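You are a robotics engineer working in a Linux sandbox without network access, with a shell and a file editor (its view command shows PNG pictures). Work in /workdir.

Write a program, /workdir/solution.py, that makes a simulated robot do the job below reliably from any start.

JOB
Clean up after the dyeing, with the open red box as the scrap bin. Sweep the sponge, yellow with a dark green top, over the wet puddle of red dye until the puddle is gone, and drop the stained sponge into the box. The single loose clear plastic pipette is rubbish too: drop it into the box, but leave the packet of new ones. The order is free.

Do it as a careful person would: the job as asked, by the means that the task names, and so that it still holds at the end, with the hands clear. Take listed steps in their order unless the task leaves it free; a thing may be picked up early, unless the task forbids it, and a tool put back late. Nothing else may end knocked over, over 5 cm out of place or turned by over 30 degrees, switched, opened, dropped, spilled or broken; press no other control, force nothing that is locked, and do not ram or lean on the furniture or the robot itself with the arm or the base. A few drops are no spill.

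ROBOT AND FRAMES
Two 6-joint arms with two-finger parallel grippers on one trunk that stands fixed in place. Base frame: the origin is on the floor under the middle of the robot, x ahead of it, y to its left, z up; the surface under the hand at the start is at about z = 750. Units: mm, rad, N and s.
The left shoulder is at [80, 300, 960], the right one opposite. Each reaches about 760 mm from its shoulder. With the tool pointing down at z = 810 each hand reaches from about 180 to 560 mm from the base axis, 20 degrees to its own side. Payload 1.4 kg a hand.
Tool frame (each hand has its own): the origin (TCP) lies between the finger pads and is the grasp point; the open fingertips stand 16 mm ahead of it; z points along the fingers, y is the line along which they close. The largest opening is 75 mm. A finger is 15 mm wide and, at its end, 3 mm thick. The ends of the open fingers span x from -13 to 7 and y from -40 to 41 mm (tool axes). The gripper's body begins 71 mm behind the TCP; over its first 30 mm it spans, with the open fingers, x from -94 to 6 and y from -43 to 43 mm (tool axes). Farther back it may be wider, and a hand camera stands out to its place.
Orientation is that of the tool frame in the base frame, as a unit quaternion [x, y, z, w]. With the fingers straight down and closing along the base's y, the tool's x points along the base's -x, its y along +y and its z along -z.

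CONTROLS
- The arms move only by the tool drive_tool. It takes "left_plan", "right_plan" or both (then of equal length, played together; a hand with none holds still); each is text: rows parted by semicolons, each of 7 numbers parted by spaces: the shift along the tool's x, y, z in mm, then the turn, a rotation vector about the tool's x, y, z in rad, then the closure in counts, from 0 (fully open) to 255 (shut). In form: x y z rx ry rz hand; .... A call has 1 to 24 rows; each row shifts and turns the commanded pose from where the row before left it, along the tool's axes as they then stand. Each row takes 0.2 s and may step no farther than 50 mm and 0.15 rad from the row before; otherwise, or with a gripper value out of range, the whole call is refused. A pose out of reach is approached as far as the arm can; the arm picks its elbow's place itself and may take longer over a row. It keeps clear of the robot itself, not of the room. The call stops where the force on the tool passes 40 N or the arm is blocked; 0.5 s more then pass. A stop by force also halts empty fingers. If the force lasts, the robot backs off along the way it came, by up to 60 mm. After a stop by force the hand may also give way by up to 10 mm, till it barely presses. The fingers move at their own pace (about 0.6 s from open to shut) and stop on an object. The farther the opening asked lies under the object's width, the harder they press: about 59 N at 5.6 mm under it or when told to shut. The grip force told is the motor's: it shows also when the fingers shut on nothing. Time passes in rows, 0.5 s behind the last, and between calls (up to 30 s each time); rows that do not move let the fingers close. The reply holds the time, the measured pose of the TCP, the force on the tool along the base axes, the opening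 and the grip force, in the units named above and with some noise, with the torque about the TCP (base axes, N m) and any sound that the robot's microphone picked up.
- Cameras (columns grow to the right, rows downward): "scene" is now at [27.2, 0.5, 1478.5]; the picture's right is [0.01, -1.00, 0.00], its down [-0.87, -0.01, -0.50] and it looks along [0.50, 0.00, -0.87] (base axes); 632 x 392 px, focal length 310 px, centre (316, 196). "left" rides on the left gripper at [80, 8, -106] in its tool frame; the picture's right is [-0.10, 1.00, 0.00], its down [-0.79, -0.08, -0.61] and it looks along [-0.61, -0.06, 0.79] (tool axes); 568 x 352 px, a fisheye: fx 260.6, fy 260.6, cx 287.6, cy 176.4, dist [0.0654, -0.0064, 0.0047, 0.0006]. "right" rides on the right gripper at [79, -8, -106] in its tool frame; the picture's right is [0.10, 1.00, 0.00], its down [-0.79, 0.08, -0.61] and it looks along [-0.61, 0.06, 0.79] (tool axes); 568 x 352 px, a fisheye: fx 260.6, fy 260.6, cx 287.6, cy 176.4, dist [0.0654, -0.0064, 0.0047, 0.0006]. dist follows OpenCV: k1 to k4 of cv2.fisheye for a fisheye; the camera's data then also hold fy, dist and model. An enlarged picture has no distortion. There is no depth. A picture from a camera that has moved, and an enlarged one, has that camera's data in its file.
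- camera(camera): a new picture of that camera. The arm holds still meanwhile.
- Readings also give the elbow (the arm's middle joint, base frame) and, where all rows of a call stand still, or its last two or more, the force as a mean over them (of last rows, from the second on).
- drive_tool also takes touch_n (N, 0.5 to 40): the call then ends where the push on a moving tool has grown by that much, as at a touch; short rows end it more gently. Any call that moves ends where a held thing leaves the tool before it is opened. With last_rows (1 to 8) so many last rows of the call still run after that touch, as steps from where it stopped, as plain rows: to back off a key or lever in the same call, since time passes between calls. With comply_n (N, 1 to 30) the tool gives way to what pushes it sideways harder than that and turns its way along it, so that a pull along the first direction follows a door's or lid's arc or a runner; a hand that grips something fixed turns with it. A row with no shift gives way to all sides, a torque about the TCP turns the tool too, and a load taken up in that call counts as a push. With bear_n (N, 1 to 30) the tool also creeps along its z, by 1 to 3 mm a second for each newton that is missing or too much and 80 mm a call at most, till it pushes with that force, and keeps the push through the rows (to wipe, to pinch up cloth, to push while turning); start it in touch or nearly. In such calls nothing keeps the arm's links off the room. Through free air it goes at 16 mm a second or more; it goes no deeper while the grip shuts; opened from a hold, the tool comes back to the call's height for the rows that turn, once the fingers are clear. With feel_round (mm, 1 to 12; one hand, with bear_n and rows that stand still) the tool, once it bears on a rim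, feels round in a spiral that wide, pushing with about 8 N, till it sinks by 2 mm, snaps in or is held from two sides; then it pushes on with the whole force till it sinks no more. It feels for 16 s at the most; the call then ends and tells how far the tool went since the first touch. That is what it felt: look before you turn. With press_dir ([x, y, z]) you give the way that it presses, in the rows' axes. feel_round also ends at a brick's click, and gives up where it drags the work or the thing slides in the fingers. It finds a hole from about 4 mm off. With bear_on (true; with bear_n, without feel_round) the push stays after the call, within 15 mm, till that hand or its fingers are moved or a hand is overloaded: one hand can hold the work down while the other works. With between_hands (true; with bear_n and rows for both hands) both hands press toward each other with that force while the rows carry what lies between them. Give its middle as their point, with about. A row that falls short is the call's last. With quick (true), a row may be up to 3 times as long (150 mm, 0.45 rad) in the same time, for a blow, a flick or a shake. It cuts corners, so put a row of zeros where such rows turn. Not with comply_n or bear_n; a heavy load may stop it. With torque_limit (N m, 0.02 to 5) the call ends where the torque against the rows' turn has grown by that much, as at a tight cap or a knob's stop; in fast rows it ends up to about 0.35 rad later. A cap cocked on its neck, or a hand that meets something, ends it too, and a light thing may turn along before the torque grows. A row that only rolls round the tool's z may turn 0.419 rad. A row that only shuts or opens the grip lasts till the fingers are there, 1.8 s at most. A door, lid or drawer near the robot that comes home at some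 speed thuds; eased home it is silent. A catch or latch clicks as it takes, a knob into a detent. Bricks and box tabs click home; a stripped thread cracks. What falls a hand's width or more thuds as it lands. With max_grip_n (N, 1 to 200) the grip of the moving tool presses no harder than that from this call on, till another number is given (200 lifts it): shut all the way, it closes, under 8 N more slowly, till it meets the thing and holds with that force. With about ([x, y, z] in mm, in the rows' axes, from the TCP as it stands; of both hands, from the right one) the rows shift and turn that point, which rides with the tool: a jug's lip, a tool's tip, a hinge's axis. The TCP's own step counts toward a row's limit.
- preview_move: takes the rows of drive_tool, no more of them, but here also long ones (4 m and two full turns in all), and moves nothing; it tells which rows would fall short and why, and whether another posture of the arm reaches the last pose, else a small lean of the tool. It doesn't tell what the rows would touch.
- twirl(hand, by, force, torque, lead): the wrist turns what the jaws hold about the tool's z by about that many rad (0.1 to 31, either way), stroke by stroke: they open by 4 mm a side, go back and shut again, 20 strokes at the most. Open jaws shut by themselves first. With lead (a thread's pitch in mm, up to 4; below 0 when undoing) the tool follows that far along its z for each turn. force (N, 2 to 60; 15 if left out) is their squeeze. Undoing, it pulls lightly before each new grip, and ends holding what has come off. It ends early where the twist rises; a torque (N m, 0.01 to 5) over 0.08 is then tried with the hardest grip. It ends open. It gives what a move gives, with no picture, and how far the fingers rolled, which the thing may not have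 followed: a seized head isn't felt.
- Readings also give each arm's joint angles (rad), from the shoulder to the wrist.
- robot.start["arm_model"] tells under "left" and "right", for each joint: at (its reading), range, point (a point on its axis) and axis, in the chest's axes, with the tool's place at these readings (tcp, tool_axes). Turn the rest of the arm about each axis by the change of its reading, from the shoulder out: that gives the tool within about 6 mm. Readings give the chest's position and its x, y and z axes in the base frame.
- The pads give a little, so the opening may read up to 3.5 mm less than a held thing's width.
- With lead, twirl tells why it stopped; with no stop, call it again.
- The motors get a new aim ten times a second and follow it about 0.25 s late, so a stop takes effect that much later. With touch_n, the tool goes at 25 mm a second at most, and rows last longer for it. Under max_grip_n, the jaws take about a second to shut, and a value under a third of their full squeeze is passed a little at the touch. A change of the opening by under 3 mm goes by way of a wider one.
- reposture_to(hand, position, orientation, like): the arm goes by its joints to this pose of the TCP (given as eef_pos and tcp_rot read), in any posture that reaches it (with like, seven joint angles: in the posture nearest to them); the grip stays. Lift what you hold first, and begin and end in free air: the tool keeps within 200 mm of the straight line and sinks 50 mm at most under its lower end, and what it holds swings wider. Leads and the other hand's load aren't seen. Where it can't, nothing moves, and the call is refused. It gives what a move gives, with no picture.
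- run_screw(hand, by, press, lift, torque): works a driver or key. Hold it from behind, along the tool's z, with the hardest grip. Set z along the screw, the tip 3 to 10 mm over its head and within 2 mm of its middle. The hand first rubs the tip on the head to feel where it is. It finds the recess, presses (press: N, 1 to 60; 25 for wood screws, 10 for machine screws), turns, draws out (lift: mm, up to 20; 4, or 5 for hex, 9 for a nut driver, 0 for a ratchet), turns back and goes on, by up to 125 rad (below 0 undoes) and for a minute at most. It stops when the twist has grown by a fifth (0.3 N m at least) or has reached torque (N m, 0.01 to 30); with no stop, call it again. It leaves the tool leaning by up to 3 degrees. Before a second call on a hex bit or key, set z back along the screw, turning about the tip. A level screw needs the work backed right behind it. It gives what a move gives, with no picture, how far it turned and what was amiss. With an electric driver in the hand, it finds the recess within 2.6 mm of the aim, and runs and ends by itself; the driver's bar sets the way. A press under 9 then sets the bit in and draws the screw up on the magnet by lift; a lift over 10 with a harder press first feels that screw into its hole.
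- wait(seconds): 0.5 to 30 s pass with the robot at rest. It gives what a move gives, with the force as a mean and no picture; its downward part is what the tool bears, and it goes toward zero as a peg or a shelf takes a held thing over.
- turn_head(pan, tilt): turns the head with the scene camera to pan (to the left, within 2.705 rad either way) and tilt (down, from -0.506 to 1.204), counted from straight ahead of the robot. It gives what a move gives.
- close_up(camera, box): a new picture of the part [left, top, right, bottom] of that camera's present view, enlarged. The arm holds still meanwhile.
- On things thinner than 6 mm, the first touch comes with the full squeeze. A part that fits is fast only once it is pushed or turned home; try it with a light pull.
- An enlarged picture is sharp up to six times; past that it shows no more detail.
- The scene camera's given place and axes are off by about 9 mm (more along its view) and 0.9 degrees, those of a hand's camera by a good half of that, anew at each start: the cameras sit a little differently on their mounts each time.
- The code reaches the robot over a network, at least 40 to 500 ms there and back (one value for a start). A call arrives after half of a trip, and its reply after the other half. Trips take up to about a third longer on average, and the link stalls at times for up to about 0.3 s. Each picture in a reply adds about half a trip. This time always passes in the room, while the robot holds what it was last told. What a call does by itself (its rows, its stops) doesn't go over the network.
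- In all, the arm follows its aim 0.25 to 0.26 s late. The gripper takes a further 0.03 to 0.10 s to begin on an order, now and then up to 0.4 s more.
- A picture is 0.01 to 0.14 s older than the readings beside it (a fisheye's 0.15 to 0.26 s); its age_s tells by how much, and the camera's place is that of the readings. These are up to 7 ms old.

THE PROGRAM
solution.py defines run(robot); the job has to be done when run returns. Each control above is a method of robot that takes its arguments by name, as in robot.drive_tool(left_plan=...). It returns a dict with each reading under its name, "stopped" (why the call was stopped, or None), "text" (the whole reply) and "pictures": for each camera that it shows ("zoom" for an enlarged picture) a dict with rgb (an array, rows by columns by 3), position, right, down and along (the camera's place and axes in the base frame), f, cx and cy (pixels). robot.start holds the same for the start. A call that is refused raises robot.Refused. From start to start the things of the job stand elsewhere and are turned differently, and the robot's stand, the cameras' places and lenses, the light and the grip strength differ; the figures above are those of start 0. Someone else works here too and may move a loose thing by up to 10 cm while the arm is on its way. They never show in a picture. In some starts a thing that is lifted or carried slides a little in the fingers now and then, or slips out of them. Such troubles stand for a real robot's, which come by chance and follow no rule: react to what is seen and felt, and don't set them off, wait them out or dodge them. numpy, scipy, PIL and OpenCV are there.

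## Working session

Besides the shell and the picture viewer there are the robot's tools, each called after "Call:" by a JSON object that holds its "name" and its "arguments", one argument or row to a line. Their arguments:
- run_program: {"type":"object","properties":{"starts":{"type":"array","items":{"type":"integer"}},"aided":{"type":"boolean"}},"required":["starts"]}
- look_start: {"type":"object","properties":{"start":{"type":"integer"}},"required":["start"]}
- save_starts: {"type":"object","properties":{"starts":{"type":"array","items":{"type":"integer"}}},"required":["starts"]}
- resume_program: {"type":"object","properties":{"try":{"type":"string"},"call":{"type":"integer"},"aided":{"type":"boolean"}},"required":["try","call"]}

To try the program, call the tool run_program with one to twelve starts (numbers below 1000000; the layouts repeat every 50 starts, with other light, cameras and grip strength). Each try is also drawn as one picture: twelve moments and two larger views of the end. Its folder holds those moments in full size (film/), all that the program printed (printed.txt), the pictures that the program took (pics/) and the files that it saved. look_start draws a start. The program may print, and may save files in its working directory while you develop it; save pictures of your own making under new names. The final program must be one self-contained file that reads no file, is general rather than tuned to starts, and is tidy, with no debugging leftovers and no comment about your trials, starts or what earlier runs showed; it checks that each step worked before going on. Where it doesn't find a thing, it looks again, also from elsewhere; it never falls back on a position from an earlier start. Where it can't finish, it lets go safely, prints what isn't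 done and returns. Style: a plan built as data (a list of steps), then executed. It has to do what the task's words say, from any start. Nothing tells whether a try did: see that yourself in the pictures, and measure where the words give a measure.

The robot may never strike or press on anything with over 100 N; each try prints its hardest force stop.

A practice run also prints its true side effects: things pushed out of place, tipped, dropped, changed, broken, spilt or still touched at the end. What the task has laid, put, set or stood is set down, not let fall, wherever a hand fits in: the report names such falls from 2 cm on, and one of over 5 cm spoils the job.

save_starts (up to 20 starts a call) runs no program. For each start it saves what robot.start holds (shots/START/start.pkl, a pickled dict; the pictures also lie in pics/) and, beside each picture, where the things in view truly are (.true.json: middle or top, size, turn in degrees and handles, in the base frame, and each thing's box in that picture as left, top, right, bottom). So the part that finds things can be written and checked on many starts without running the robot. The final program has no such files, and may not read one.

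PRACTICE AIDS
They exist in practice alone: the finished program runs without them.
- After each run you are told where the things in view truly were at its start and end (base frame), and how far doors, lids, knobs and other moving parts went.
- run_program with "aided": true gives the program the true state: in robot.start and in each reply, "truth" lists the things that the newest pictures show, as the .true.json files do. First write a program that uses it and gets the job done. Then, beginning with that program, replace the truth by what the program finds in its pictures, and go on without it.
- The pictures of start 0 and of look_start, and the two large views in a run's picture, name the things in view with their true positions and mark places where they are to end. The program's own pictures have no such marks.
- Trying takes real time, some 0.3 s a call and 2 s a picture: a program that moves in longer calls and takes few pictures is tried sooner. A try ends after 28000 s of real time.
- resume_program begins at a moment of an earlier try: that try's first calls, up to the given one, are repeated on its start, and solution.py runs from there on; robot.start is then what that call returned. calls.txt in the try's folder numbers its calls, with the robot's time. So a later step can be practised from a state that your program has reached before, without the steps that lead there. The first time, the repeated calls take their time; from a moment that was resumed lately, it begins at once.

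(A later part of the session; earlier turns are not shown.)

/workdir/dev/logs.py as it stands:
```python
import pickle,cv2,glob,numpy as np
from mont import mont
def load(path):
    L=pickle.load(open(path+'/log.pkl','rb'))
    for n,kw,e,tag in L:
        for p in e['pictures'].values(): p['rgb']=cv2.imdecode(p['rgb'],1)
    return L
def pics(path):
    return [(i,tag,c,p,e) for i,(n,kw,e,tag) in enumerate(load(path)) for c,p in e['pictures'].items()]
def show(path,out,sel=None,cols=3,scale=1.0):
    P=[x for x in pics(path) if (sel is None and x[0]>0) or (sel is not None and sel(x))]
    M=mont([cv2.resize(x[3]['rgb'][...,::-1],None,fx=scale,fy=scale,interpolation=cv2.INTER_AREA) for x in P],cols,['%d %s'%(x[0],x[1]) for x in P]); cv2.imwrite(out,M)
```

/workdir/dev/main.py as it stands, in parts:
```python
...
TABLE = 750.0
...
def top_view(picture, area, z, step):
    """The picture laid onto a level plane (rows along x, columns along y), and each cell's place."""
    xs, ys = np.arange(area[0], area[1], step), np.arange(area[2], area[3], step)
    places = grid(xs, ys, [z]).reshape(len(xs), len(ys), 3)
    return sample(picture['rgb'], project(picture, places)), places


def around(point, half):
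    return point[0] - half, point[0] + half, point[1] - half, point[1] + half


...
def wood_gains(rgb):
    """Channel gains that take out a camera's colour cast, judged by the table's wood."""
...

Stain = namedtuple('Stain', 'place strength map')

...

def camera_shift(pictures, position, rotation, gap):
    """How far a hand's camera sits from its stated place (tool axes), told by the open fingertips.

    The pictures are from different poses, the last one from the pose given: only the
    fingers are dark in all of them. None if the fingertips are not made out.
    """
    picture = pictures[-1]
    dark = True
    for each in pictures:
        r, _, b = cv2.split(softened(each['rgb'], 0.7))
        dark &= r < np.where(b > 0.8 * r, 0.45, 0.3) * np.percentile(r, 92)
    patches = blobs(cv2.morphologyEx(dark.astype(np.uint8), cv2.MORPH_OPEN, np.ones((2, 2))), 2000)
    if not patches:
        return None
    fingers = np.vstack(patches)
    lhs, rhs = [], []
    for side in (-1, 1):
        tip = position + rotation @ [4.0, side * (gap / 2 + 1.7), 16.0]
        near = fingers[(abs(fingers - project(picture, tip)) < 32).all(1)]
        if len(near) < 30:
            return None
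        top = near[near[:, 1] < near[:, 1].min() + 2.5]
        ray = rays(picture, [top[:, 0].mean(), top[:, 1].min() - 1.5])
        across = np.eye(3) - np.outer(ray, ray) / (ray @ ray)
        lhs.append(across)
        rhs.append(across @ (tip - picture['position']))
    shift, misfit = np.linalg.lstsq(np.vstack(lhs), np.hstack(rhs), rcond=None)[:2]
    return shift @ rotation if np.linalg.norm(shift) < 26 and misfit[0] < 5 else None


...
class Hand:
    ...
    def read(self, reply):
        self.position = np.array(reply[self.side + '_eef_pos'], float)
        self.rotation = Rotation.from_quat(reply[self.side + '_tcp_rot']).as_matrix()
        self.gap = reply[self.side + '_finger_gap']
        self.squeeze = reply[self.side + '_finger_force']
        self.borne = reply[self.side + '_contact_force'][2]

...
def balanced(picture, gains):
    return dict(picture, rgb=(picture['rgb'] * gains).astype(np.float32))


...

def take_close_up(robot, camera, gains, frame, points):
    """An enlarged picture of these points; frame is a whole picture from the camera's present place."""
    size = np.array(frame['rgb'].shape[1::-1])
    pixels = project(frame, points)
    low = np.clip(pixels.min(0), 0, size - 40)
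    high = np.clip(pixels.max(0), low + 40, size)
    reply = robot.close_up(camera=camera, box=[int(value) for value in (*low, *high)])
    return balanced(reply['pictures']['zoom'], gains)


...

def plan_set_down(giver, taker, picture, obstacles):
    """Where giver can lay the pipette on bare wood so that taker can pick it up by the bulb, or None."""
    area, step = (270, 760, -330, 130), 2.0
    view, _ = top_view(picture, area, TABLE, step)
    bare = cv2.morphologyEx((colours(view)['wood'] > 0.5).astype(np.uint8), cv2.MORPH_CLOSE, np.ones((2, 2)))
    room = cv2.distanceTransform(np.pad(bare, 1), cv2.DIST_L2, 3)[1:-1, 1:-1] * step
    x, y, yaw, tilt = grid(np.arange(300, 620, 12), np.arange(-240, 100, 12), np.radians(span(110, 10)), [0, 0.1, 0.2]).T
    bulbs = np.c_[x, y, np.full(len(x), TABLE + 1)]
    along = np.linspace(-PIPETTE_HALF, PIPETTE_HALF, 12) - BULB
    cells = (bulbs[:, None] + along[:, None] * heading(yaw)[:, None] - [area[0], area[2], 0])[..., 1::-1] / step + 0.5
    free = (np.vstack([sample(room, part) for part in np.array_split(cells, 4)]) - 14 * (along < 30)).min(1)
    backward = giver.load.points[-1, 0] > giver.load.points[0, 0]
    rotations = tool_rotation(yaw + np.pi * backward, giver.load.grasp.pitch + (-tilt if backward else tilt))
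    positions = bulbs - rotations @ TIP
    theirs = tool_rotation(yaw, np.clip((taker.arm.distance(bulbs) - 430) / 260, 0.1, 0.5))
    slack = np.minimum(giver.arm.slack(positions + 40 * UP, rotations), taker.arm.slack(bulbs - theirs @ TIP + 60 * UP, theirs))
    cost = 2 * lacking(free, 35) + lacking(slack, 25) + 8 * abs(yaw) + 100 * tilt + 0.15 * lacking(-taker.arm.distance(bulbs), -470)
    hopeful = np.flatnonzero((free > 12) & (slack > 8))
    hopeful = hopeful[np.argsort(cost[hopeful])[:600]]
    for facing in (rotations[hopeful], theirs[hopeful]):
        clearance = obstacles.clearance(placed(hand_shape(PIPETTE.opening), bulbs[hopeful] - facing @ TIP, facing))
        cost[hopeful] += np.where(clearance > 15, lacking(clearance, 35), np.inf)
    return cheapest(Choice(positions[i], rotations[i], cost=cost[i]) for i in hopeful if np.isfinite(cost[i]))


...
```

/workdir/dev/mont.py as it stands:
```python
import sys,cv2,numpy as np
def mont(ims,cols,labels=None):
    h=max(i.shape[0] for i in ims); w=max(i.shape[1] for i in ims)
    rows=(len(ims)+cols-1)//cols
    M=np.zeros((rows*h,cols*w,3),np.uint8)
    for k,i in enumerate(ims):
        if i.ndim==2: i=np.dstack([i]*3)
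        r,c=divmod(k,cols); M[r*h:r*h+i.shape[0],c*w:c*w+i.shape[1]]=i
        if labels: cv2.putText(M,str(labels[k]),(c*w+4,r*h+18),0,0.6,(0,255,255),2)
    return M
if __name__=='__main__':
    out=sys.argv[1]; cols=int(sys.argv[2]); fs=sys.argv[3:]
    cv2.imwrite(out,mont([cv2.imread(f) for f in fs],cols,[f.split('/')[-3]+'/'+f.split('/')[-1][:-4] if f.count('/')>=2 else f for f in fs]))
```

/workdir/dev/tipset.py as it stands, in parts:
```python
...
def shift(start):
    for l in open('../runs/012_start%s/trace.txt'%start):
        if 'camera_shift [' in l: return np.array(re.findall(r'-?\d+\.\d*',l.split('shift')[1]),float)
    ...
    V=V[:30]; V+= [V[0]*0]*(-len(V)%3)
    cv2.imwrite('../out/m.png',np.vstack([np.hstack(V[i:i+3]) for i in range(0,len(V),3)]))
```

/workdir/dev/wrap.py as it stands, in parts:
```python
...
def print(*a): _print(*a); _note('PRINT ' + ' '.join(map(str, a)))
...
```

Call:
{"name": "run_program", "arguments": {
  "starts": [51,56,62,66,70,72,79,83],
  "aided": true
}}

```text
start 51: the program ran to its end; ended at 251 s after 122 calls; force stops 0; side effects: none; picture: runs/019_start51/film.png
truly, at the start (base frame, mm): sponge middle [453.0, -155.0, 766.0]; gift box middle [641.0, -118.0, 798.0], turned 111.0 degrees; pipette middle [544.0, 162.0, 758.0], turned 33.0 degrees; spice mould middle [475.0, 325.0, 760.0], turned -90.0 degrees; square glass middle [560.0, 251.0, 780.0], turned -93.0 degrees; place mat middle [527.0, 199.0, 751.0], turned -90.0 degrees; paper cup middle [592.0, 339.0, 796.0], turned 108.0 degrees; wooden wick holder middle [548.0, 185.0, 752.0], turned 38.0 degrees; long candle wick middle [632.0, 234.0, 757.0], turned -85.0 degrees; melting pot middle [538.0, 68.0, 773.0],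 turned -89.0 degrees; paper towel middle [471.0, 594.0, 751.0], its own corners [[362.0, 483.0, 754.0], [578.0, 481.0, 753.0], [580.0, 706.0, 757.0], [364.0, 708.0, 754.0]], 100% lying open; paper towel middle [481.0, 605.0, 750.0], its own corners [[421.0, 462.0, 750.0], [627.0, 552.0, 750.0], [541.0, 749.0, 752.0], [335.0, 659.0, 748.0]], 100% lying open; short candle wick middle [730.0, -354.0, 756.0], turned 0.0 degrees; short candle wick middle [730.0, -380.0, 756.0], turned 3.0 degrees; short candle wick middle [730.0, -405.0, 756.0], turned 6.0 degrees; leaf mould middle [758.0, 315.0, 755.0], turned -50.0 degrees
truly, at the end (base frame, mm): sponge middle [644.0, -135.0, 776.0]; gift box middle [641.0, -118.0, 798.0], turned 111.0 degrees; pipette middle [649.0, -121.0, 761.0], turned -24.0 degrees; spice mould middle [476.0, 321.0, 760.0], turned -90.0 degrees; paper towel middle [471.0, 594.0, 751.0], its own corners [[362.0, 483.0, 754.0], [578.0, 481.0, 753.0], [580.0, 706.0, 757.0], [364.0, 708.0, 754.0]], 100% lying open; paper towel middle [481.0, 605.0, 750.0], its own corners [[421.0, 462.0, 750.0], [627.0, 552.0, 750.0], [541.0, 749.0, 752.0], [335.0, 659.0, 748.0]], 100% lying open; paper cup middle [593.0, 335.0, 796.0], turned 108.0 degrees; fragrance bottle cap middle [618.0, 400.0, 806.0], turned -98.0 degrees; fragrance bottle middle [618.0, 400.0, 780.0], turned -98.0 degrees; square glass middle [561.0, 248.0, 780.0], turned -92.0 degrees; place mat middle [529.0, 195.0, 751.0], turned -90.0 degrees; wooden wick holder middle [550.0, 182.0, 752.0], turned 39.0 degrees; long candle wick middle [634.0, 231.0, 757.0], turned -84.0 degrees
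find the box: done
drop the pipette into the box: done
move the hands clear: done
wipe up the puddle: done
drop the sponge into the box: done
move the hands clear: done

start 56: the program ran to its end; ended at 239 s after 113 calls; force stops 0; side effects: none; picture: runs/019_start56/film.png
truly, at the start (base frame, mm): sponge middle [366.0, -113.0, 766.0]; gift box middle [557.0, -53.0, 798.0], turned 93.0 degrees; pipette middle [494.0, 212.0, 758.0], turned 33.0 degrees; spice mould middle [425.0, 375.0, 760.0], turned -90.0 degrees; square glass middle [510.0, 301.0, 780.0], turned -93.0 degrees; place mat middle [477.0, 249.0, 751.0], turned -90.0 degrees; wooden wick holder middle [498.0, 235.0, 752.0], turned 38.0 degrees; paper cup middle [542.0, 389.0, 796.0], turned 108.0 degrees; long candle wick middle [582.0, 284.0, 757.0], turned -85.0 degrees; melting pot middle [488.0, 118.0, 773.0], turned -89.0 degrees; short candle wick middle [680.0, -304.0, 756.0], turned 0.0 degrees; short candle wick middle [680.0, -330.0, 756.0], turned 3.0 degrees; short candle wick middle [680.0, -355.0, 756.0], turned 6.0 degrees; taper candle middle [713.0, 197.0, 962.0], turned -90.0 degrees; wooden wick holder middle [690.0, -415.0, 751.0], turned -2.0 degrees; leaf mould middle [708.0, 365.0, 755.0], turned -50.0 degrees
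truly, at the end (base frame, mm): sponge middle [543.0, -54.0, 778.0]; gift box middle [557.0, -53.0, 798.0], turned 93.0 degrees; pipette middle [558.0, -53.0, 761.0], turned -47.0 degrees; spice mould middle [425.0, 374.0, 760.0], turned -90.0 degrees; paper cup middle [542.0, 388.0, 796.0], turned 108.0 degrees; paper towel middle [421.0, 644.0, 751.0], its own corners [[312.0, 533.0, 754.0], [528.0, 531.0, 753.0], [530.0, 756.0, 757.0], [314.0, 758.0, 754.0]], 100% lying open; paper towel middle [431.0, 655.0, 750.0], its own corners [[371.0, 512.0, 750.0], [577.0, 602.0, 750.0], [491.0, 799.0, 752.0], [285.0, 709.0, 748.0]], 100% lying open; fragrance bottle cap middle [567.0, 453.0, 806.0], turned -98.0 degrees; square glass middle [510.0, 300.0, 780.0], turned -92.0 degrees; fragrance bottle middle [567.0, 453.0, 780.0], turned -98.0 degrees; place mat middle [478.0, 248.0, 751.0], turned -90.0 degrees; wooden wick holder middle [499.0, 234.0, 752.0], turned 39.0 degrees; long candle wick middle [583.0, 283.0, 757.0], turned -85.0 degrees; candle tin middle [650.0, -530.0, 773.0], turned -90.0 degrees; melting pot middle [489.0, 117.0, 773.0], turned -89.0 degrees; short candle wick middle [680.0, -355.0, 756.0], turned 6.0 degrees
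find the box: done
drop the pipette into the box: done
move the hands clear: done
wipe up the puddle: done
drop the sponge into the box: done
move the hands clear: done

start 62: the program ran to its end; ended at 320 s after 154 calls; force stops 0; side effects: none; picture: runs/019_start62/film.png
truly, at the start (base frame, mm): sponge middle [535.0, -144.0, 766.0]; gift box middle [734.0, -212.0, 798.0], turned -164.0 degrees; pipette middle [594.0, 162.0, 758.0], turned 33.0 degrees; spice mould middle [525.0, 325.0, 760.0], turned -90.0 degrees; square glass middle [610.0, 251.0, 780.0], turned -93.0 degrees; place mat middle [577.0, 199.0, 751.0], turned -90.0 degrees; paper cup middle [642.0, 339.0, 796.0], turned 108.0 degrees; wooden wick holder middle [598.0, 185.0, 752.0], turned 38.0 degrees; fragrance bottle cap middle [667.0, 404.0, 806.0], turned -98.0 degrees; fragrance bottle middle [667.0, 404.0, 780.0], turned -98.0 degrees; long candle wick middle [682.0, 234.0, 757.0], turned -85.0 degrees; melting pot middle [588.0, 68.0, 773.0], turned -89.0 degrees; paper towel middle [521.0, 594.0, 751.0], its own corners [[412.0, 483.0, 754.0], [628.0, 481.0, 753.0], [630.0, 706.0, 757.0], [414.0, 708.0, 754.0]], 100% lying open; paper towel middle [531.0, 605.0, 750.0], its own corners [[471.0, 462.0, 750.0], [677.0, 552.0, 750.0], [591.0, 749.0, 752.0], [385.0, 659.0, 748.0]], 100% lying open; short candle wick middle [780.0, -354.0, 756.0], turned 0.0 degrees; short candle wick middle [780.0, -380.0, 756.0], turned 3.0 degrees
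truly, at the end (base frame, mm): sponge middle [740.0, -231.0, 777.0]; gift box middle [734.0, -212.0, 799.0], turned -164.0 degrees; pipette middle [736.0, -218.0, 761.0], turned -27.0 degrees; spice mould middle [527.0, 323.0, 760.0], turned -90.0 degrees; paper towel middle [521.0, 594.0, 751.0], its own corners [[412.0, 483.0, 754.0], [628.0, 481.0, 753.0], [630.0, 706.0, 757.0], [414.0, 708.0, 754.0]], 100% lying open; paper towel middle [531.0, 605.0, 750.0], its own corners [[471.0, 462.0, 750.0], [677.0, 552.0, 750.0], [591.0, 749.0, 752.0], [385.0, 659.0, 748.0]], 100% lying open; paper cup middle [643.0, 337.0, 796.0], turned 109.0 degrees; fragrance bottle cap middle [668.0, 402.0, 806.0], turned -97.0 degrees; square glass middle [612.0, 249.0, 780.0], turned -92.0 degrees; fragrance bottle middle [668.0, 402.0, 780.0], turned -97.0 degrees; place mat middle [580.0, 197.0, 751.0], turned -90.0 degrees
find the box: done
drop the pipette into the box: done
move the hands clear: done
wipe up the puddle: done
drop the sponge into the box: done
move the hands clear: done

start 66: the program ran to its end; ended at 317 s after 158 calls; force stops 0; side effects: none; picture: runs/019_start66/film.png
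truly, at the start (base frame, mm): sponge middle [416.0, -47.0, 766.0]; gift box middle [707.0, -107.0, 798.0], turned 105.0 degrees; pipette middle [544.0, 212.0, 758.0], turned 33.0 degrees; spice mould middle [475.0, 375.0, 760.0], turned -90.0 degrees; place mat middle [527.0, 249.0, 751.0], turned -90.0 degrees; square glass middle [560.0, 301.0, 780.0], turned -93.0 degrees; wooden wick holder middle [548.0, 235.0, 752.0], turned 38.0 degrees; paper cup middle [592.0, 389.0, 796.0], turned 108.0 degrees; melting pot middle [538.0, 118.0, 773.0], turned -89.0 degrees; long candle wick middle [632.0, 284.0, 757.0], turned -85.0 degrees; short candle wick middle [730.0, -304.0, 756.0], turned 0.0 degrees; short candle wick middle [730.0, -330.0, 756.0], turned 3.0 degrees; short candle wick middle [730.0, -355.0, 756.0], turned 6.0 degrees; paper towel middle [471.0, 644.0, 751.0], its own corners [[362.0, 533.0, 754.0], [578.0, 531.0, 753.0], [580.0, 756.0, 757.0], [364.0, 758.0, 754.0]], 100% lying open; wooden wick holder middle [740.0, -415.0, 751.0], turned -2.0 degrees; taper candle middle [763.0, 197.0, 962.0], turned -90.0 degrees
truly, at the end (base frame, mm): sponge middle [714.0, -91.0, 777.0]; gift box middle [711.0, -106.0, 798.0], turned 104.0 degrees; pipette middle [714.0, -102.0, 761.0], turned 59.0 degrees; spice mould middle [476.0, 373.0, 760.0], turned -90.0 degrees; paper towel middle [471.0, 644.0, 751.0], its own corners [[362.0, 533.0, 754.0], [578.0, 531.0, 753.0], [580.0, 756.0, 757.0], [364.0, 758.0, 754.0]], 100% lying open; paper towel middle [481.0, 655.0, 750.0], its own corners [[421.0, 512.0, 750.0], [627.0, 602.0, 750.0], [541.0, 799.0, 752.0], [335.0, 709.0, 748.0]], 100% lying open; paper cup middle [593.0, 387.0, 796.0], turned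 108.0 degrees; square glass middle [562.0, 299.0, 780.0], turned -92.0 degrees; fragrance bottle cap middle [618.0, 453.0, 806.0], turned -98.0 degrees; place mat middle [529.0, 248.0, 751.0], turned -90.0 degrees; fragrance bottle middle [618.0, 453.0, 780.0], turned -98.0 degrees; wooden wick holder middle [551.0, 233.0, 752.0], turned 39.0 degrees; long candle wick middle [634.0, 283.0, 757.0], turned -84.0 degrees
find the box: done
drop the pipette into the box: done
move the hands clear: done
wipe up the puddle: done
drop the sponge into the box: done
move the hands clear: done

start 70: the program ran to its end; ended at 299 s after 132 calls; force stops 0; side effects: none; picture: runs/019_start70/film.png
truly, at the start (base frame, mm): sponge middle [387.0, -87.0, 766.0]; gift box middle [541.0, 6.0, 798.0], turned 92.0 degrees; pipette middle [544.0, 262.0, 758.0], turned 33.0 degrees; place mat middle [527.0, 299.0, 751.0], turned -90.0 degrees; spice mould middle [475.0, 425.0, 760.0], turned -90.0 degrees; wooden wick holder middle [548.0, 285.0, 752.0], turned 38.0 degrees; square glass middle [560.0, 351.0, 780.0], turned -93.0 degrees; melting pot middle [538.0, 168.0, 773.0], turned -89.0 degrees; paper cup middle [592.0, 439.0, 796.0], turned 108.0 degrees; long candle wick middle [632.0, 334.0, 757.0], turned -85.0 degrees; fragrance bottle cap middle [617.0, 504.0, 806.0], turned -98.0 degrees; fragrance bottle middle [617.0, 504.0, 780.0], turned -98.0 degrees; short candle wick middle [730.0, -305.0, 756.0], turned 6.0 degrees; short candle wick middle [730.0, -280.0, 756.0], turned 3.0 degrees; short candle wick middle [730.0, -254.0, 756.0], turned 0.0 degrees; candle tin middle [700.0, -480.0, 773.0], turned -90.0 degrees
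truly, at the end (base frame, mm): sponge middle [554.0, 5.0, 778.0]; gift box middle [541.0, 5.0, 798.0], turned 91.0 degrees; pipette middle [545.0, -2.0, 761.0], turned -43.0 degrees; spice mould middle [476.0, 422.0, 760.0], turned -90.0 degrees; square glass middle [561.0, 348.0, 780.0], turned -92.0 degrees; paper cup middle [592.0, 436.0, 796.0], turned 108.0 degrees; place mat middle [529.0, 296.0, 751.0], turned -90.0 degrees; paper towel middle [471.0, 694.0, 751.0], its own corners [[362.0, 583.0, 754.0], [578.0, 581.0, 753.0], [580.0, 806.0, 757.0], [364.0, 808.0, 754.0]], 100% lying open; wooden wick holder middle [550.0, 282.0, 752.0], turned 39.0 degrees; fragrance bottle cap middle [617.0, 501.0, 806.0], turned -98.0 degrees; paper towel middle [481.0, 705.0, 750.0], its own corners [[421.0, 562.0, 750.0], [627.0, 652.0, 750.0], [541.0, 849.0, 752.0], [335.0, 759.0, 748.0]], 100% lying open; fragrance bottle middle [617.0, 501.0, 780.0], turned -98.0 degrees; long candle wick middle [634.0, 332.0, 757.0], turned -84.0 degrees; melting pot middle [541.0, 167.0, 773.0], turned -89.0 degrees
find the box: done
drop the pipette into the box: done
move the hands clear: done
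wipe up the puddle: done
drop the sponge into the box: done
move the hands clear: done

start 72: the program ran to its end; ended at 379 s after 177 calls; force stops 0; side effects: none; picture: runs/019_start72/film.png
truly, at the start (base frame, mm): sponge middle [577.0, -32.0, 766.0]; gift box middle [758.0, -71.0, 798.0], turned 66.0 degrees; pipette middle [594.0, 262.0, 758.0], turned 33.0 degrees; spice mould middle [525.0, 425.0, 760.0], turned -90.0 degrees; place mat middle [577.0, 299.0, 751.0], turned -90.0 degrees; wooden wick holder middle [598.0, 285.0, 752.0], turned 38.0 degrees; square glass middle [610.0, 351.0, 780.0], turned -93.0 degrees; melting pot middle [588.0, 168.0, 773.0], turned -89.0 degrees; paper cup middle [642.0, 439.0, 796.0], turned 108.0 degrees; long candle wick middle [682.0, 334.0, 757.0], turned -85.0 degrees; short candle wick middle [780.0, -305.0, 756.0], turned 6.0 degrees; short candle wick middle [780.0, -280.0, 756.0], turned 3.0 degrees; short candle wick middle [780.0, -254.0, 756.0], turned 0.0 degrees; candle tin middle [750.0, -480.0, 773.0], turned -90.0 degrees; wooden wick holder middle [790.0, -365.0, 751.0], turned -2.0 degrees; taper candle middle [813.0, 247.0, 962.0], turned -90.0 degrees
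truly, at the end (base frame, mm): sponge middle [767.0, -82.0, 776.0]; gift box middle [758.0, -71.0, 798.0], turned 66.0 degrees; pipette middle [757.0, -65.0, 761.0], turned 20.0 degrees; spice mould middle [527.0, 423.0, 760.0], turned -90.0 degrees; square glass middle [612.0, 349.0, 780.0], turned -92.0 degrees; place mat middle [580.0, 298.0, 751.0], turned -90.0 degrees; paper cup middle [643.0, 437.0, 796.0], turned 108.0 degrees; paper towel middle [521.0, 694.0, 751.0], its own corners [[412.0, 583.0, 754.0], [628.0, 581.0, 753.0], [630.0, 806.0, 757.0], [414.0, 808.0, 754.0]], 100% lying open; wooden wick holder middle [601.0, 283.0, 752.0], turned 39.0 degrees; paper towel middle [531.0, 705.0, 750.0], its own corners [[471.0, 562.0, 750.0], [677.0, 652.0, 750.0], [591.0, 849.0, 752.0], [385.0, 759.0, 748.0]], 100% lying open; fragrance bottle cap middle [668.0, 503.0, 806.0], turned -98.0 degrees; fragrance bottle middle [668.0, 503.0, 780.0], turned -98.0 degrees
find the box: done
drop the pipette into the box: done
move the hands clear: done
wipe up the puddle: done
drop the sponge into the box: done
move the hands clear: done

start 79: the program ran to its end; ended at 299 s after 148 calls; force stops 0; side effects: none; picture: runs/019_start79/film.png
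truly, at the start (base frame, mm): sponge middle [409.0, -28.0, 766.0]; gift box middle [690.0, -126.0, 798.0], turned -148.0 degrees; pipette middle [544.0, 212.0, 758.0], turned 33.0 degrees; spice mould middle [475.0, 375.0, 760.0], turned -90.0 degrees; place mat middle [527.0, 249.0, 751.0], turned -90.0 degrees; square glass middle [560.0, 301.0, 780.0], turned -93.0 degrees; wooden wick holder middle [548.0, 235.0, 752.0], turned 38.0 degrees; paper cup middle [592.0, 389.0, 796.0], turned 108.0 degrees; melting pot middle [538.0, 118.0, 773.0], turned -89.0 degrees; long candle wick middle [632.0, 284.0, 757.0], turned -85.0 degrees; short candle wick middle [730.0, -304.0, 756.0], turned 0.0 degrees; short candle wick middle [730.0, -330.0, 756.0], turned 3.0 degrees; short candle wick middle [730.0, -355.0, 756.0], turned 6.0 degrees; paper towel middle [471.0, 644.0, 751.0], its own corners [[362.0, 533.0, 754.0], [578.0, 531.0, 753.0], [580.0, 756.0, 757.0], [364.0, 758.0, 754.0]], 100% lying open; wooden wick holder middle [740.0, -415.0, 751.0], turned -2.0 degrees; taper candle middle [763.0, 197.0, 962.0], turned -90.0 degrees
truly, at the end (base frame, mm): sponge middle [687.0, -134.0, 778.0]; gift box middle [690.0, -126.0, 798.0], turned -148.0 degrees; pipette middle [698.0, -126.0, 761.0], turned -14.0 degrees; spice mould middle [476.0, 371.0, 760.0], turned -90.0 degrees; paper towel middle [471.0, 644.0, 751.0], its own corners [[362.0, 533.0, 754.0], [578.0, 531.0, 753.0], [580.0, 756.0, 757.0], [364.0, 758.0, 754.0]], 100% lying open; paper towel middle [481.0, 655.0, 750.0], its own corners [[421.0, 512.0, 750.0], [627.0, 602.0, 750.0], [541.0, 799.0, 752.0], [335.0, 709.0, 748.0]], 100% lying open; paper cup middle [593.0, 386.0, 796.0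], turned 108.0 degrees; square glass middle [561.0, 298.0, 780.0], turned -92.0 degrees; fragrance bottle cap middle [618.0, 451.0, 806.0], turned -98.0 degrees; place mat middle [529.0, 246.0, 751.0], turned -90.0 degrees; fragrance bottle middle [618.0, 451.0, 780.0], turned -98.0 degrees; wooden wick holder middle [550.0, 232.0, 752.0], turned 39.0 degrees; long candle wick middle [634.0, 281.0, 757.0], turned -84.0 degrees
find the box: done
drop the pipette into the box: done
move the hands clear: done
wipe up the puddle: done
drop the sponge into the box: done
move the hands clear: done

start 83: the program ran to its end; ended at 255 s after 114 calls; force stops 0; side effects: none; picture: runs/019_start83/film.png
truly, at the start (base frame, mm): sponge middle [331.0, -90.0, 766.0]; gift box middle [487.0, -79.0, 798.0], turned -4.0 degrees; pipette middle [494.0, 212.0, 758.0], turned 33.0 degrees; spice mould middle [425.0, 375.0, 760.0], turned -90.0 degrees; square glass middle [510.0, 301.0, 780.0], turned -93.0 degrees; place mat middle [477.0, 249.0, 751.0], turned -90.0 degrees; wooden wick holder middle [498.0, 235.0, 752.0], turned 38.0 degrees; paper cup middle [542.0, 389.0, 796.0], turned 108.0 degrees; long candle wick middle [582.0, 284.0, 757.0], turned -85.0 degrees; melting pot middle [488.0, 118.0, 773.0], turned -89.0 degrees; fragrance bottle cap middle [567.0, 454.0, 806.0], turned -98.0 degrees; fragrance bottle middle [567.0, 454.0, 780.0], turned -98.0 degrees; short candle wick middle [680.0, -304.0, 756.0], turned 0.0 degrees; short candle wick middle [680.0, -330.0, 756.0], turned 3.0 degrees; short candle wick middle [680.0, -355.0, 756.0], turned 6.0 degrees; taper candle middle [713.0, 197.0, 962.0], turned -90.0 degrees
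truly, at the end (base frame, mm): sponge middle [474.0, -74.0, 779.0]; gift box middle [487.0, -79.0, 798.0], turned -4.0 degrees; pipette middle [495.0, -80.0, 761.0], turned -53.0 degrees; spice mould middle [426.0, 372.0, 760.0], turned -90.0 degrees; paper towel middle [421.0, 644.0, 751.0], its own corners [[312.0, 533.0, 754.0], [528.0, 531.0, 753.0], [530.0, 756.0, 757.0], [314.0, 758.0, 754.0]], 100% lying open; paper cup middle [542.0, 386.0, 796.0], turned 108.0 degrees; paper towel middle [431.0, 655.0, 750.0], its own corners [[371.0, 512.0, 750.0], [577.0, 602.0, 750.0], [491.0, 799.0, 752.0], [285.0, 709.0, 748.0]], 100% lying open; fragrance bottle cap middle [567.0, 452.0, 806.0], turned -98.0 degrees; square glass middle [511.0, 298.0, 780.0], turned -92.0 degrees; fragrance bottle middle [567.0, 452.0, 780.0], turned -98.0 degrees; place mat middle [479.0, 247.0, 751.0], turned -90.0 degrees; wooden wick holder middle [500.0, 232.0, 752.0], turned 39.0 degrees; long candle wick middle [583.0, 282.0, 757.0], turned -84.0 degrees; candle tin middle [650.0, -530.0, 773.0], turned -90.0 degrees; melting pot middle [490.0, 117.0, 773.0], turned -89.0 degrees; short candle wick middle [680.0, -355.0, 756.0], turned 6.0 degrees
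find the box: done
drop the pipette into the box: done
move the hands clear: done
wipe up the puddle: done
drop the sponge into the box: done
move the hands clear: done
```

```bash
cd /workdir/dev; cat > ev.py <<'E'
import sys,glob
from logs import *
from main import *
V=[]
for run in sorted(glob.glob('../runs/%s_*'%sys.argv[1]),key=lambda r:int(r.split('start')[1])):
    L=load(run); last={}; ev=[]
    for i,(n,kw,e,tag) in enumerate(L):
        for t in e.get('truth',[]):
            if t['name'] in ('pipette','sponge','gift box'):
                v=np.array(t['centre']); o=last.get(t['name']); last[t['name']]=v
                if o is not None and np.linalg.norm(v-o)>(3 if t['name']=='gift box' else 9) and (t['name']=='gift box' or max(v[2],o[2])<(763 if t['name']=='pipette' else 770)): ev.append('%d:%s%s@%s'%(i,t['name'][:3],(v-o)[:2].astype(int),tag.split('/')[-1][:8]))
    tr=open(run+'/trace.txt').read().splitlines()
    st=[l.split('strength')[1].split()[0] for l in tr if 'strength' in l]
    print(run.split('/')[-1],'stain',*st,'|',*ev,'|',*[l.split(': ')[-1] for l in tr if ('PRINT' in l and not l.endswith(': done')) or 'STOP' in l],'swings',sum('SWUNG' in l for l in tr),'relay',sum('plan_set_down' in l for l in tr))
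    a=[e['pictures']['zoom'] for n,kw,e,tag in L if n=='close_up']; 
    w=[i for i,l in enumerate(tr) if 'find_puddle [' in l]
    c=np.array(tr[w[0]].split('[')[1].split(']')[0].split(),float); g=wood_gains(L[0][2]['pictures']['scene']['rgb'])
    k=[int(l.split()[0]) for l in tr if 'strength' in l][-1]
    ims=[top_view(balanced(L[j][2]['pictures']['zoom'],g),around(c,75),TABLE,1.0)[0][::-1,::-1,::-1] for j in (int(tr[w[0]].split()[0]),k)]
    im=np.clip(np.vstack(ims),0,255).astype(np.uint8).copy(); cv2.putText(im,run.split('start')[1],(2,14),0,0.5,(255,255,255)); V.append(im)
cv2.imwrite('../out/m.png',np.hstack(V))
E
python ev.py 019
```

```text
019_start51 stain 0.026 0.009 0.010 | 70:spo[ 12 -15]@rub 71:spo[ 4 15]@rub 72:spo[-16  -1]@rub 85:spo[ 12 -12]@rub 86:spo[ 5 14]@rub 87:spo[-15  -3]@rub 100:spo[ 12 -14]@rub 101:spo[ 5 14]@rub 102:spo[-16  -2]@rub | swings 0 relay 0
019_start56 stain 0.025 0.016 0.015 | 62:spo[ 20 -12]@rub 63:spo[-5 26]@rub 64:spo[-13 -25]@rub 65:spo[-6 12]@rub 77:spo[13  7]@rub 79:spo[-17   0]@rub 92:spo[14  6]@rub 94:spo[-15  -6]@rub | swings 0 relay 0
019_start62 stain 0.033 0.014 0.015 | 100:spo[ 12 -10]@rub 101:spo[ 4 12]@rub 102:spo[-12   0]@rub 115:spo[ 13 -10]@rub 116:spo[ 5 12]@rub 117:spo[-12   0]@rub 130:spo[14 -9]@rub 131:spo[ 5 11]@rub 132:spo[-13  -2]@rub | swings 0 relay 1
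019_start66 stain 0.034 0.013 0.013 | 106:spo[ 13 -10]@rub 107:spo[ 4 14]@rub 108:spo[-15  -2]@rub 121:spo[12 -9]@rub 122:spo[ 4 12]@rub 123:spo[-15   1]@rub 136:spo[ 14 -12]@rub 137:spo[ 4 17]@rub 138:spo[-14  -2]@rub 152:gif[4 1]@drop_in_ | swings 0 relay 1
019_start70 stain 0.192 0.020 0.018 0.017 | 63:spo[9 6]@rub 65:spo[ -5 -11]@rub 78:spo[14 -7]@rub 79:spo[ 1 14]@rub 80:spo[-13  -3]@rub 97:spo[ -9 -15]@rub 110:spo[ 14 -11]@rub 111:spo[ 2 18]@rub 112:spo[-13  -7]@rub | swings 0 relay 0
019_start72 stain 0.189 0.058 0.013 0.009 | 62:pip[ 5 10]@grip 97:spo[9 3]@grip 110:spo[ 3 10]@rub 125:spo[ 2 13]@rub 126:spo[-7 -7]@rub 157:spo[-9  1]@rub | swings 0 relay 1
019_start79 stain 0.150 0.014 0.014 0.014 | 82:spo[ 13 -10]@rub 83:spo[ 4 14]@rub 84:spo[-18   8]@rub 85:spo[  1 -25]@rub 97:spo[ 14 -13]@rub 98:spo[ 3 17]@rub 99:spo[-15  11]@rub 100:spo[ -1 -21]@rub 112:spo[ 14 -12]@rub 113:spo[ 3 17]@rub 114:spo[-15   9]@rub 115:spo[ -2 -19]@rub 127:spo[ 16 -11]@rub 128:spo[ 2 17]@rub 129:spo[-13   6]@rub 130:spo[ -2 -16]@rub | swings 0 relay 0
019_start83 stain 0.064 0.019 0.012 | 61:spo[9 4]@rub 62:spo[-15  -5]@rub | swings 0 relay 0
```

View /workdir/out/m.png

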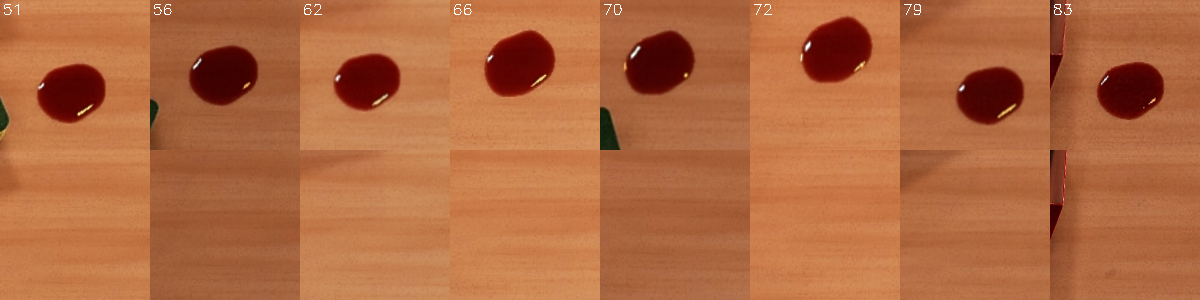

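```bash
cd /workdir/dev; python tr.py 019_start66 145 157 | cut -c1-210; python tr.py 019_start72 49 63 | cut -c1-170; grep -h -A1 'LET GO' ../runs/019_*/trace.txt | grep -v '^--' | paste - - | sed -E 's/ +/ /g; s/^[0-9]+ t[0-9]+ LET GO //; s/[0-9]+ t[0-9]+ truth//' | cut -c1-150
```

```text
145 drive drop_in_box R[ 694 -114  931] g24 F[-13  -4  -2] r19 | 
146 drive drop_in_box R[ 699 -112  924] g24 F[-11  -3  -2] r1 | 
147 close view  | find_box [ 713.8 -102.5  798.5] yaw 13 s 0.811
148 drive drop_in_box R[ 702 -108  871] g24 F[-10  -3   1] r6 | 
149 drive drop_in_box R[ 700 -108  865] g24 F[-12  -4   0] r1 | LET GO sponge at [ 700. -108.  865.] gap 24.0 planned pts [ 712. -105.  860
150 camer drop_in_box  | 
151 camer drop_in_box  | truth sponge [711.0, -106.0, 854.0] gift box [707.0, -107.0, 798.0]
152 drive drop_in_box R[ 700 -109  865] g72 F[2 0 1] r1 sponge->[715 -92 778   0] gift box->[ 711 -106  798  104] pipette->[ 714 -102  761   59] | 
153 wait drop_in_box  | 
154 drive drop_in_box R[ 700 -110  893] g72 F[-3  0 -1] r3 | 
155 drive drop_in_box R[ 701 -109  908] g72 F[ 9  3 -2] r1 | 
156 drive clear_view R[ 269 -448  928] g72 F[-2  2 -3] r19 | 
157 close view  | find_sponge None
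49 drive hover R[472 -59 904] g75 F[-12  -7  -3] r18 | 
50 drive hover R[470 -56 857] g75 F[5 3 1] r3 | 
51 camer pipette_unde  | find_pipette [527.4 -70.9 756.3] yaw -29 s 0.836
52 drive straddle_pip R[469 -56 857] g27 F[-2  0 -1] r1 | 
53 drive straddle_pip R[478 -39 803] g27 F[2 2 2] r5 | 
54 drive straddle_pip R[473 -41 786] g27 F[4 1 1] r2 | 
55 drive straddle_pip R[473 -41 786] g27 F[0 0 1] r1 | 
56 drive straddle_pip R[472 -42 787] g27 F[2 2 0] r1 | 
57 drive straddle_pip R[472 -42 788] g27 F[-5 -2  0] r1 | 
58 camer pipette_unde  | find_pipette [523.5 -72.3 756.3] yaw -28 s 0.885
59 drive straddle_pip R[475 -41 777] g27 F[5 2 0] r3 | 
60 drive straddle_pip R[476 -40 769] g27 F[2 1 4] r7 | 
61 drive straddle_pip R[476 -40 768] g27 F[2 1 5] r7 | GRIP right [469. -43. 767.] ypr[-29.   6.   0.] cost 12 along -58 at [476. 
62 drive grip R[479 -37 768] g12 F[3 2 4] r1 pipette->[528 -68 758 -27] | gap 11.8 | plan_swing 0.0
63 drive lift R[470 -42 798] g12 F[ 0  0 -3] r3 pipette->[519 -74 785 -27] | 
pipette at [ 600. -102. 864.] gap 11.9 planned pts [ 644. -123. 903.]	 pipette [642.0, -115.0, 884.0] gift box [641.0, -118.0, 798.0]
sponge at [ 631. -122. 841.] gap 25.4 planned pts [ 641. -119. 833.]	 sponge [635.0, -124.0, 828.0] gift box [641.0, -118.0, 798.0]
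pipette at [530. -36. 865.] gap 11.6 planned pts [571. -73. 897.]	 pipette [568.0, -62.0, 887.0] gift box [557.0, -53.0, 798.0]
sponge at [554. -52. 846.] gap 27.9 planned pts [564. -50. 836.]	 sponge [559.0, -56.0, 829.0] gift box [557.0, -53.0, 798.0]
pipette at [463. -52. 766.] gap 11.5 planned pts [530. -51. 759.]	 pipette [531.0, -51.0, 757.0] gift box [734.0, -212.0, 798.0]
pipette at [ 696. -192. 865.] gap 11.8 planned pts [ 743. -216. 899.]	 pipette [741.0, -217.0, 902.0] gift box [734.0, -212.0, 798.0]
sponge at [ 720. -215. 863.] gap 22.3 planned pts [ 733. -214. 858.]	 sponge [735.0, -215.0, 857.0] gift box [734.0, -212.0, 799.0]
pipette at [ 401. -144. 765.] gap 11.5 planned pts [ 467. -156. 758.]	 pipette [464.0, -164.0, 757.0] gift box [707.0, -107.0, 798.0]
pipette at [ 689. -141. 863.] gap 11.8 planned pts [ 719. -100. 899.]	 pipette [716.0, -101.0, 892.0] gift box [707.0, -107.0, 798.0]
sponge at [ 700. -108. 865.] gap 24.0 planned pts [ 712. -105. 860.]	 sponge [711.0, -106.0, 854.0] gift box [707.0, -107.0, 798.0]
pipette at [510. 30. 864.] gap 11.8 planned pts [548. -8. 895.]	 pipette [545.0, -1.0, 889.0] gift box [541.0, 5.0, 798.0]
sponge at [531. 2. 842.] gap 24.4 planned pts [541. 2. 833.]	 sponge [542.0, 2.0, 829.0] gift box [541.0, 5.0, 798.0]
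pipette at [474. -70. 777.] gap 11.5 planned pts [ 532. -103. 770.]	 pipette [523.0, -78.0, 757.0] gift box [758.0, -71.0, 798.0]
pipette at [725. -82. 874.] gap 11.8 planned pts [768. -68. 918.]	 pipette [764.0, -69.0, 899.0] gift box [758.0, -71.0, 798.0]
sponge at [748. -76. 906.] gap 25.1 planned pts [762. -76. 906.]	 sponge [764.0, -79.0, 889.0] gift box [758.0, -71.0, 798.0]
pipette at [ 638. -108. 883.] gap 11.8 planned pts [ 680. -122. 927.]	 pipette [677.0, -118.0, 914.0] gift box [690.0, -126.0, 798.0]
sponge at [ 675. -114. 867.] gap 26.3 planned pts [ 686. -111. 861.]	 sponge [681.0, -119.0, 845.0] gift box [690.0, -126.0, 798.0]
pipette at [466. -39. 867.] gap 12.0 planned pts [498. -83. 899.]	 pipette [502.0, -86.0, 886.0] gift box [487.0, -79.0, 798.0]
sponge at [477. -74. 840.] gap 26.4 planned pts [478. -66. 829.]	 sponge [481.0, -72.0, 828.0] gift box [487.0, -79.0, 798.0]
```

```bash
cd /workdir; ls; ls dev; cat dev/build.sh; wc dev/p*.py
```

```text
dev
out
pics
runs
shots
solution.py
start0
build.sh
colors.py
ds.py
ev.py
exp1.py
exp2.py
exp3.py
kin.py
lib0.py
logs.py
main.py
mont.py
out
p1_geo.py
p2_see.py
p3_arm.py
p4_job.py
resume.txt
t1.py
t2.py
t3.py
t_arm.py
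t_pip.py
t_pip0.py
t_pip1.py
t_plan.py
t_pot.py
t_see.py
t_tip.py
t_v.py
tipset.py
tr.py
wrap.py
yp.py
cd /workdir/dev
cat p1_geo.py p2_see.py p3_arm.py p4_job.py > main.py
if [ "$1" = final ]; then cp main.py ../solution.py; else cat main.py wrap.py > ../solution.py; fi
  105   495  3804 dev/p1_geo.py
  337  2282 16976 dev/p2_see.py
  282  1481 13336 dev/p3_arm.py
  550  3069 27475 dev/p4_job.py
 1274  7327 61591 total
```

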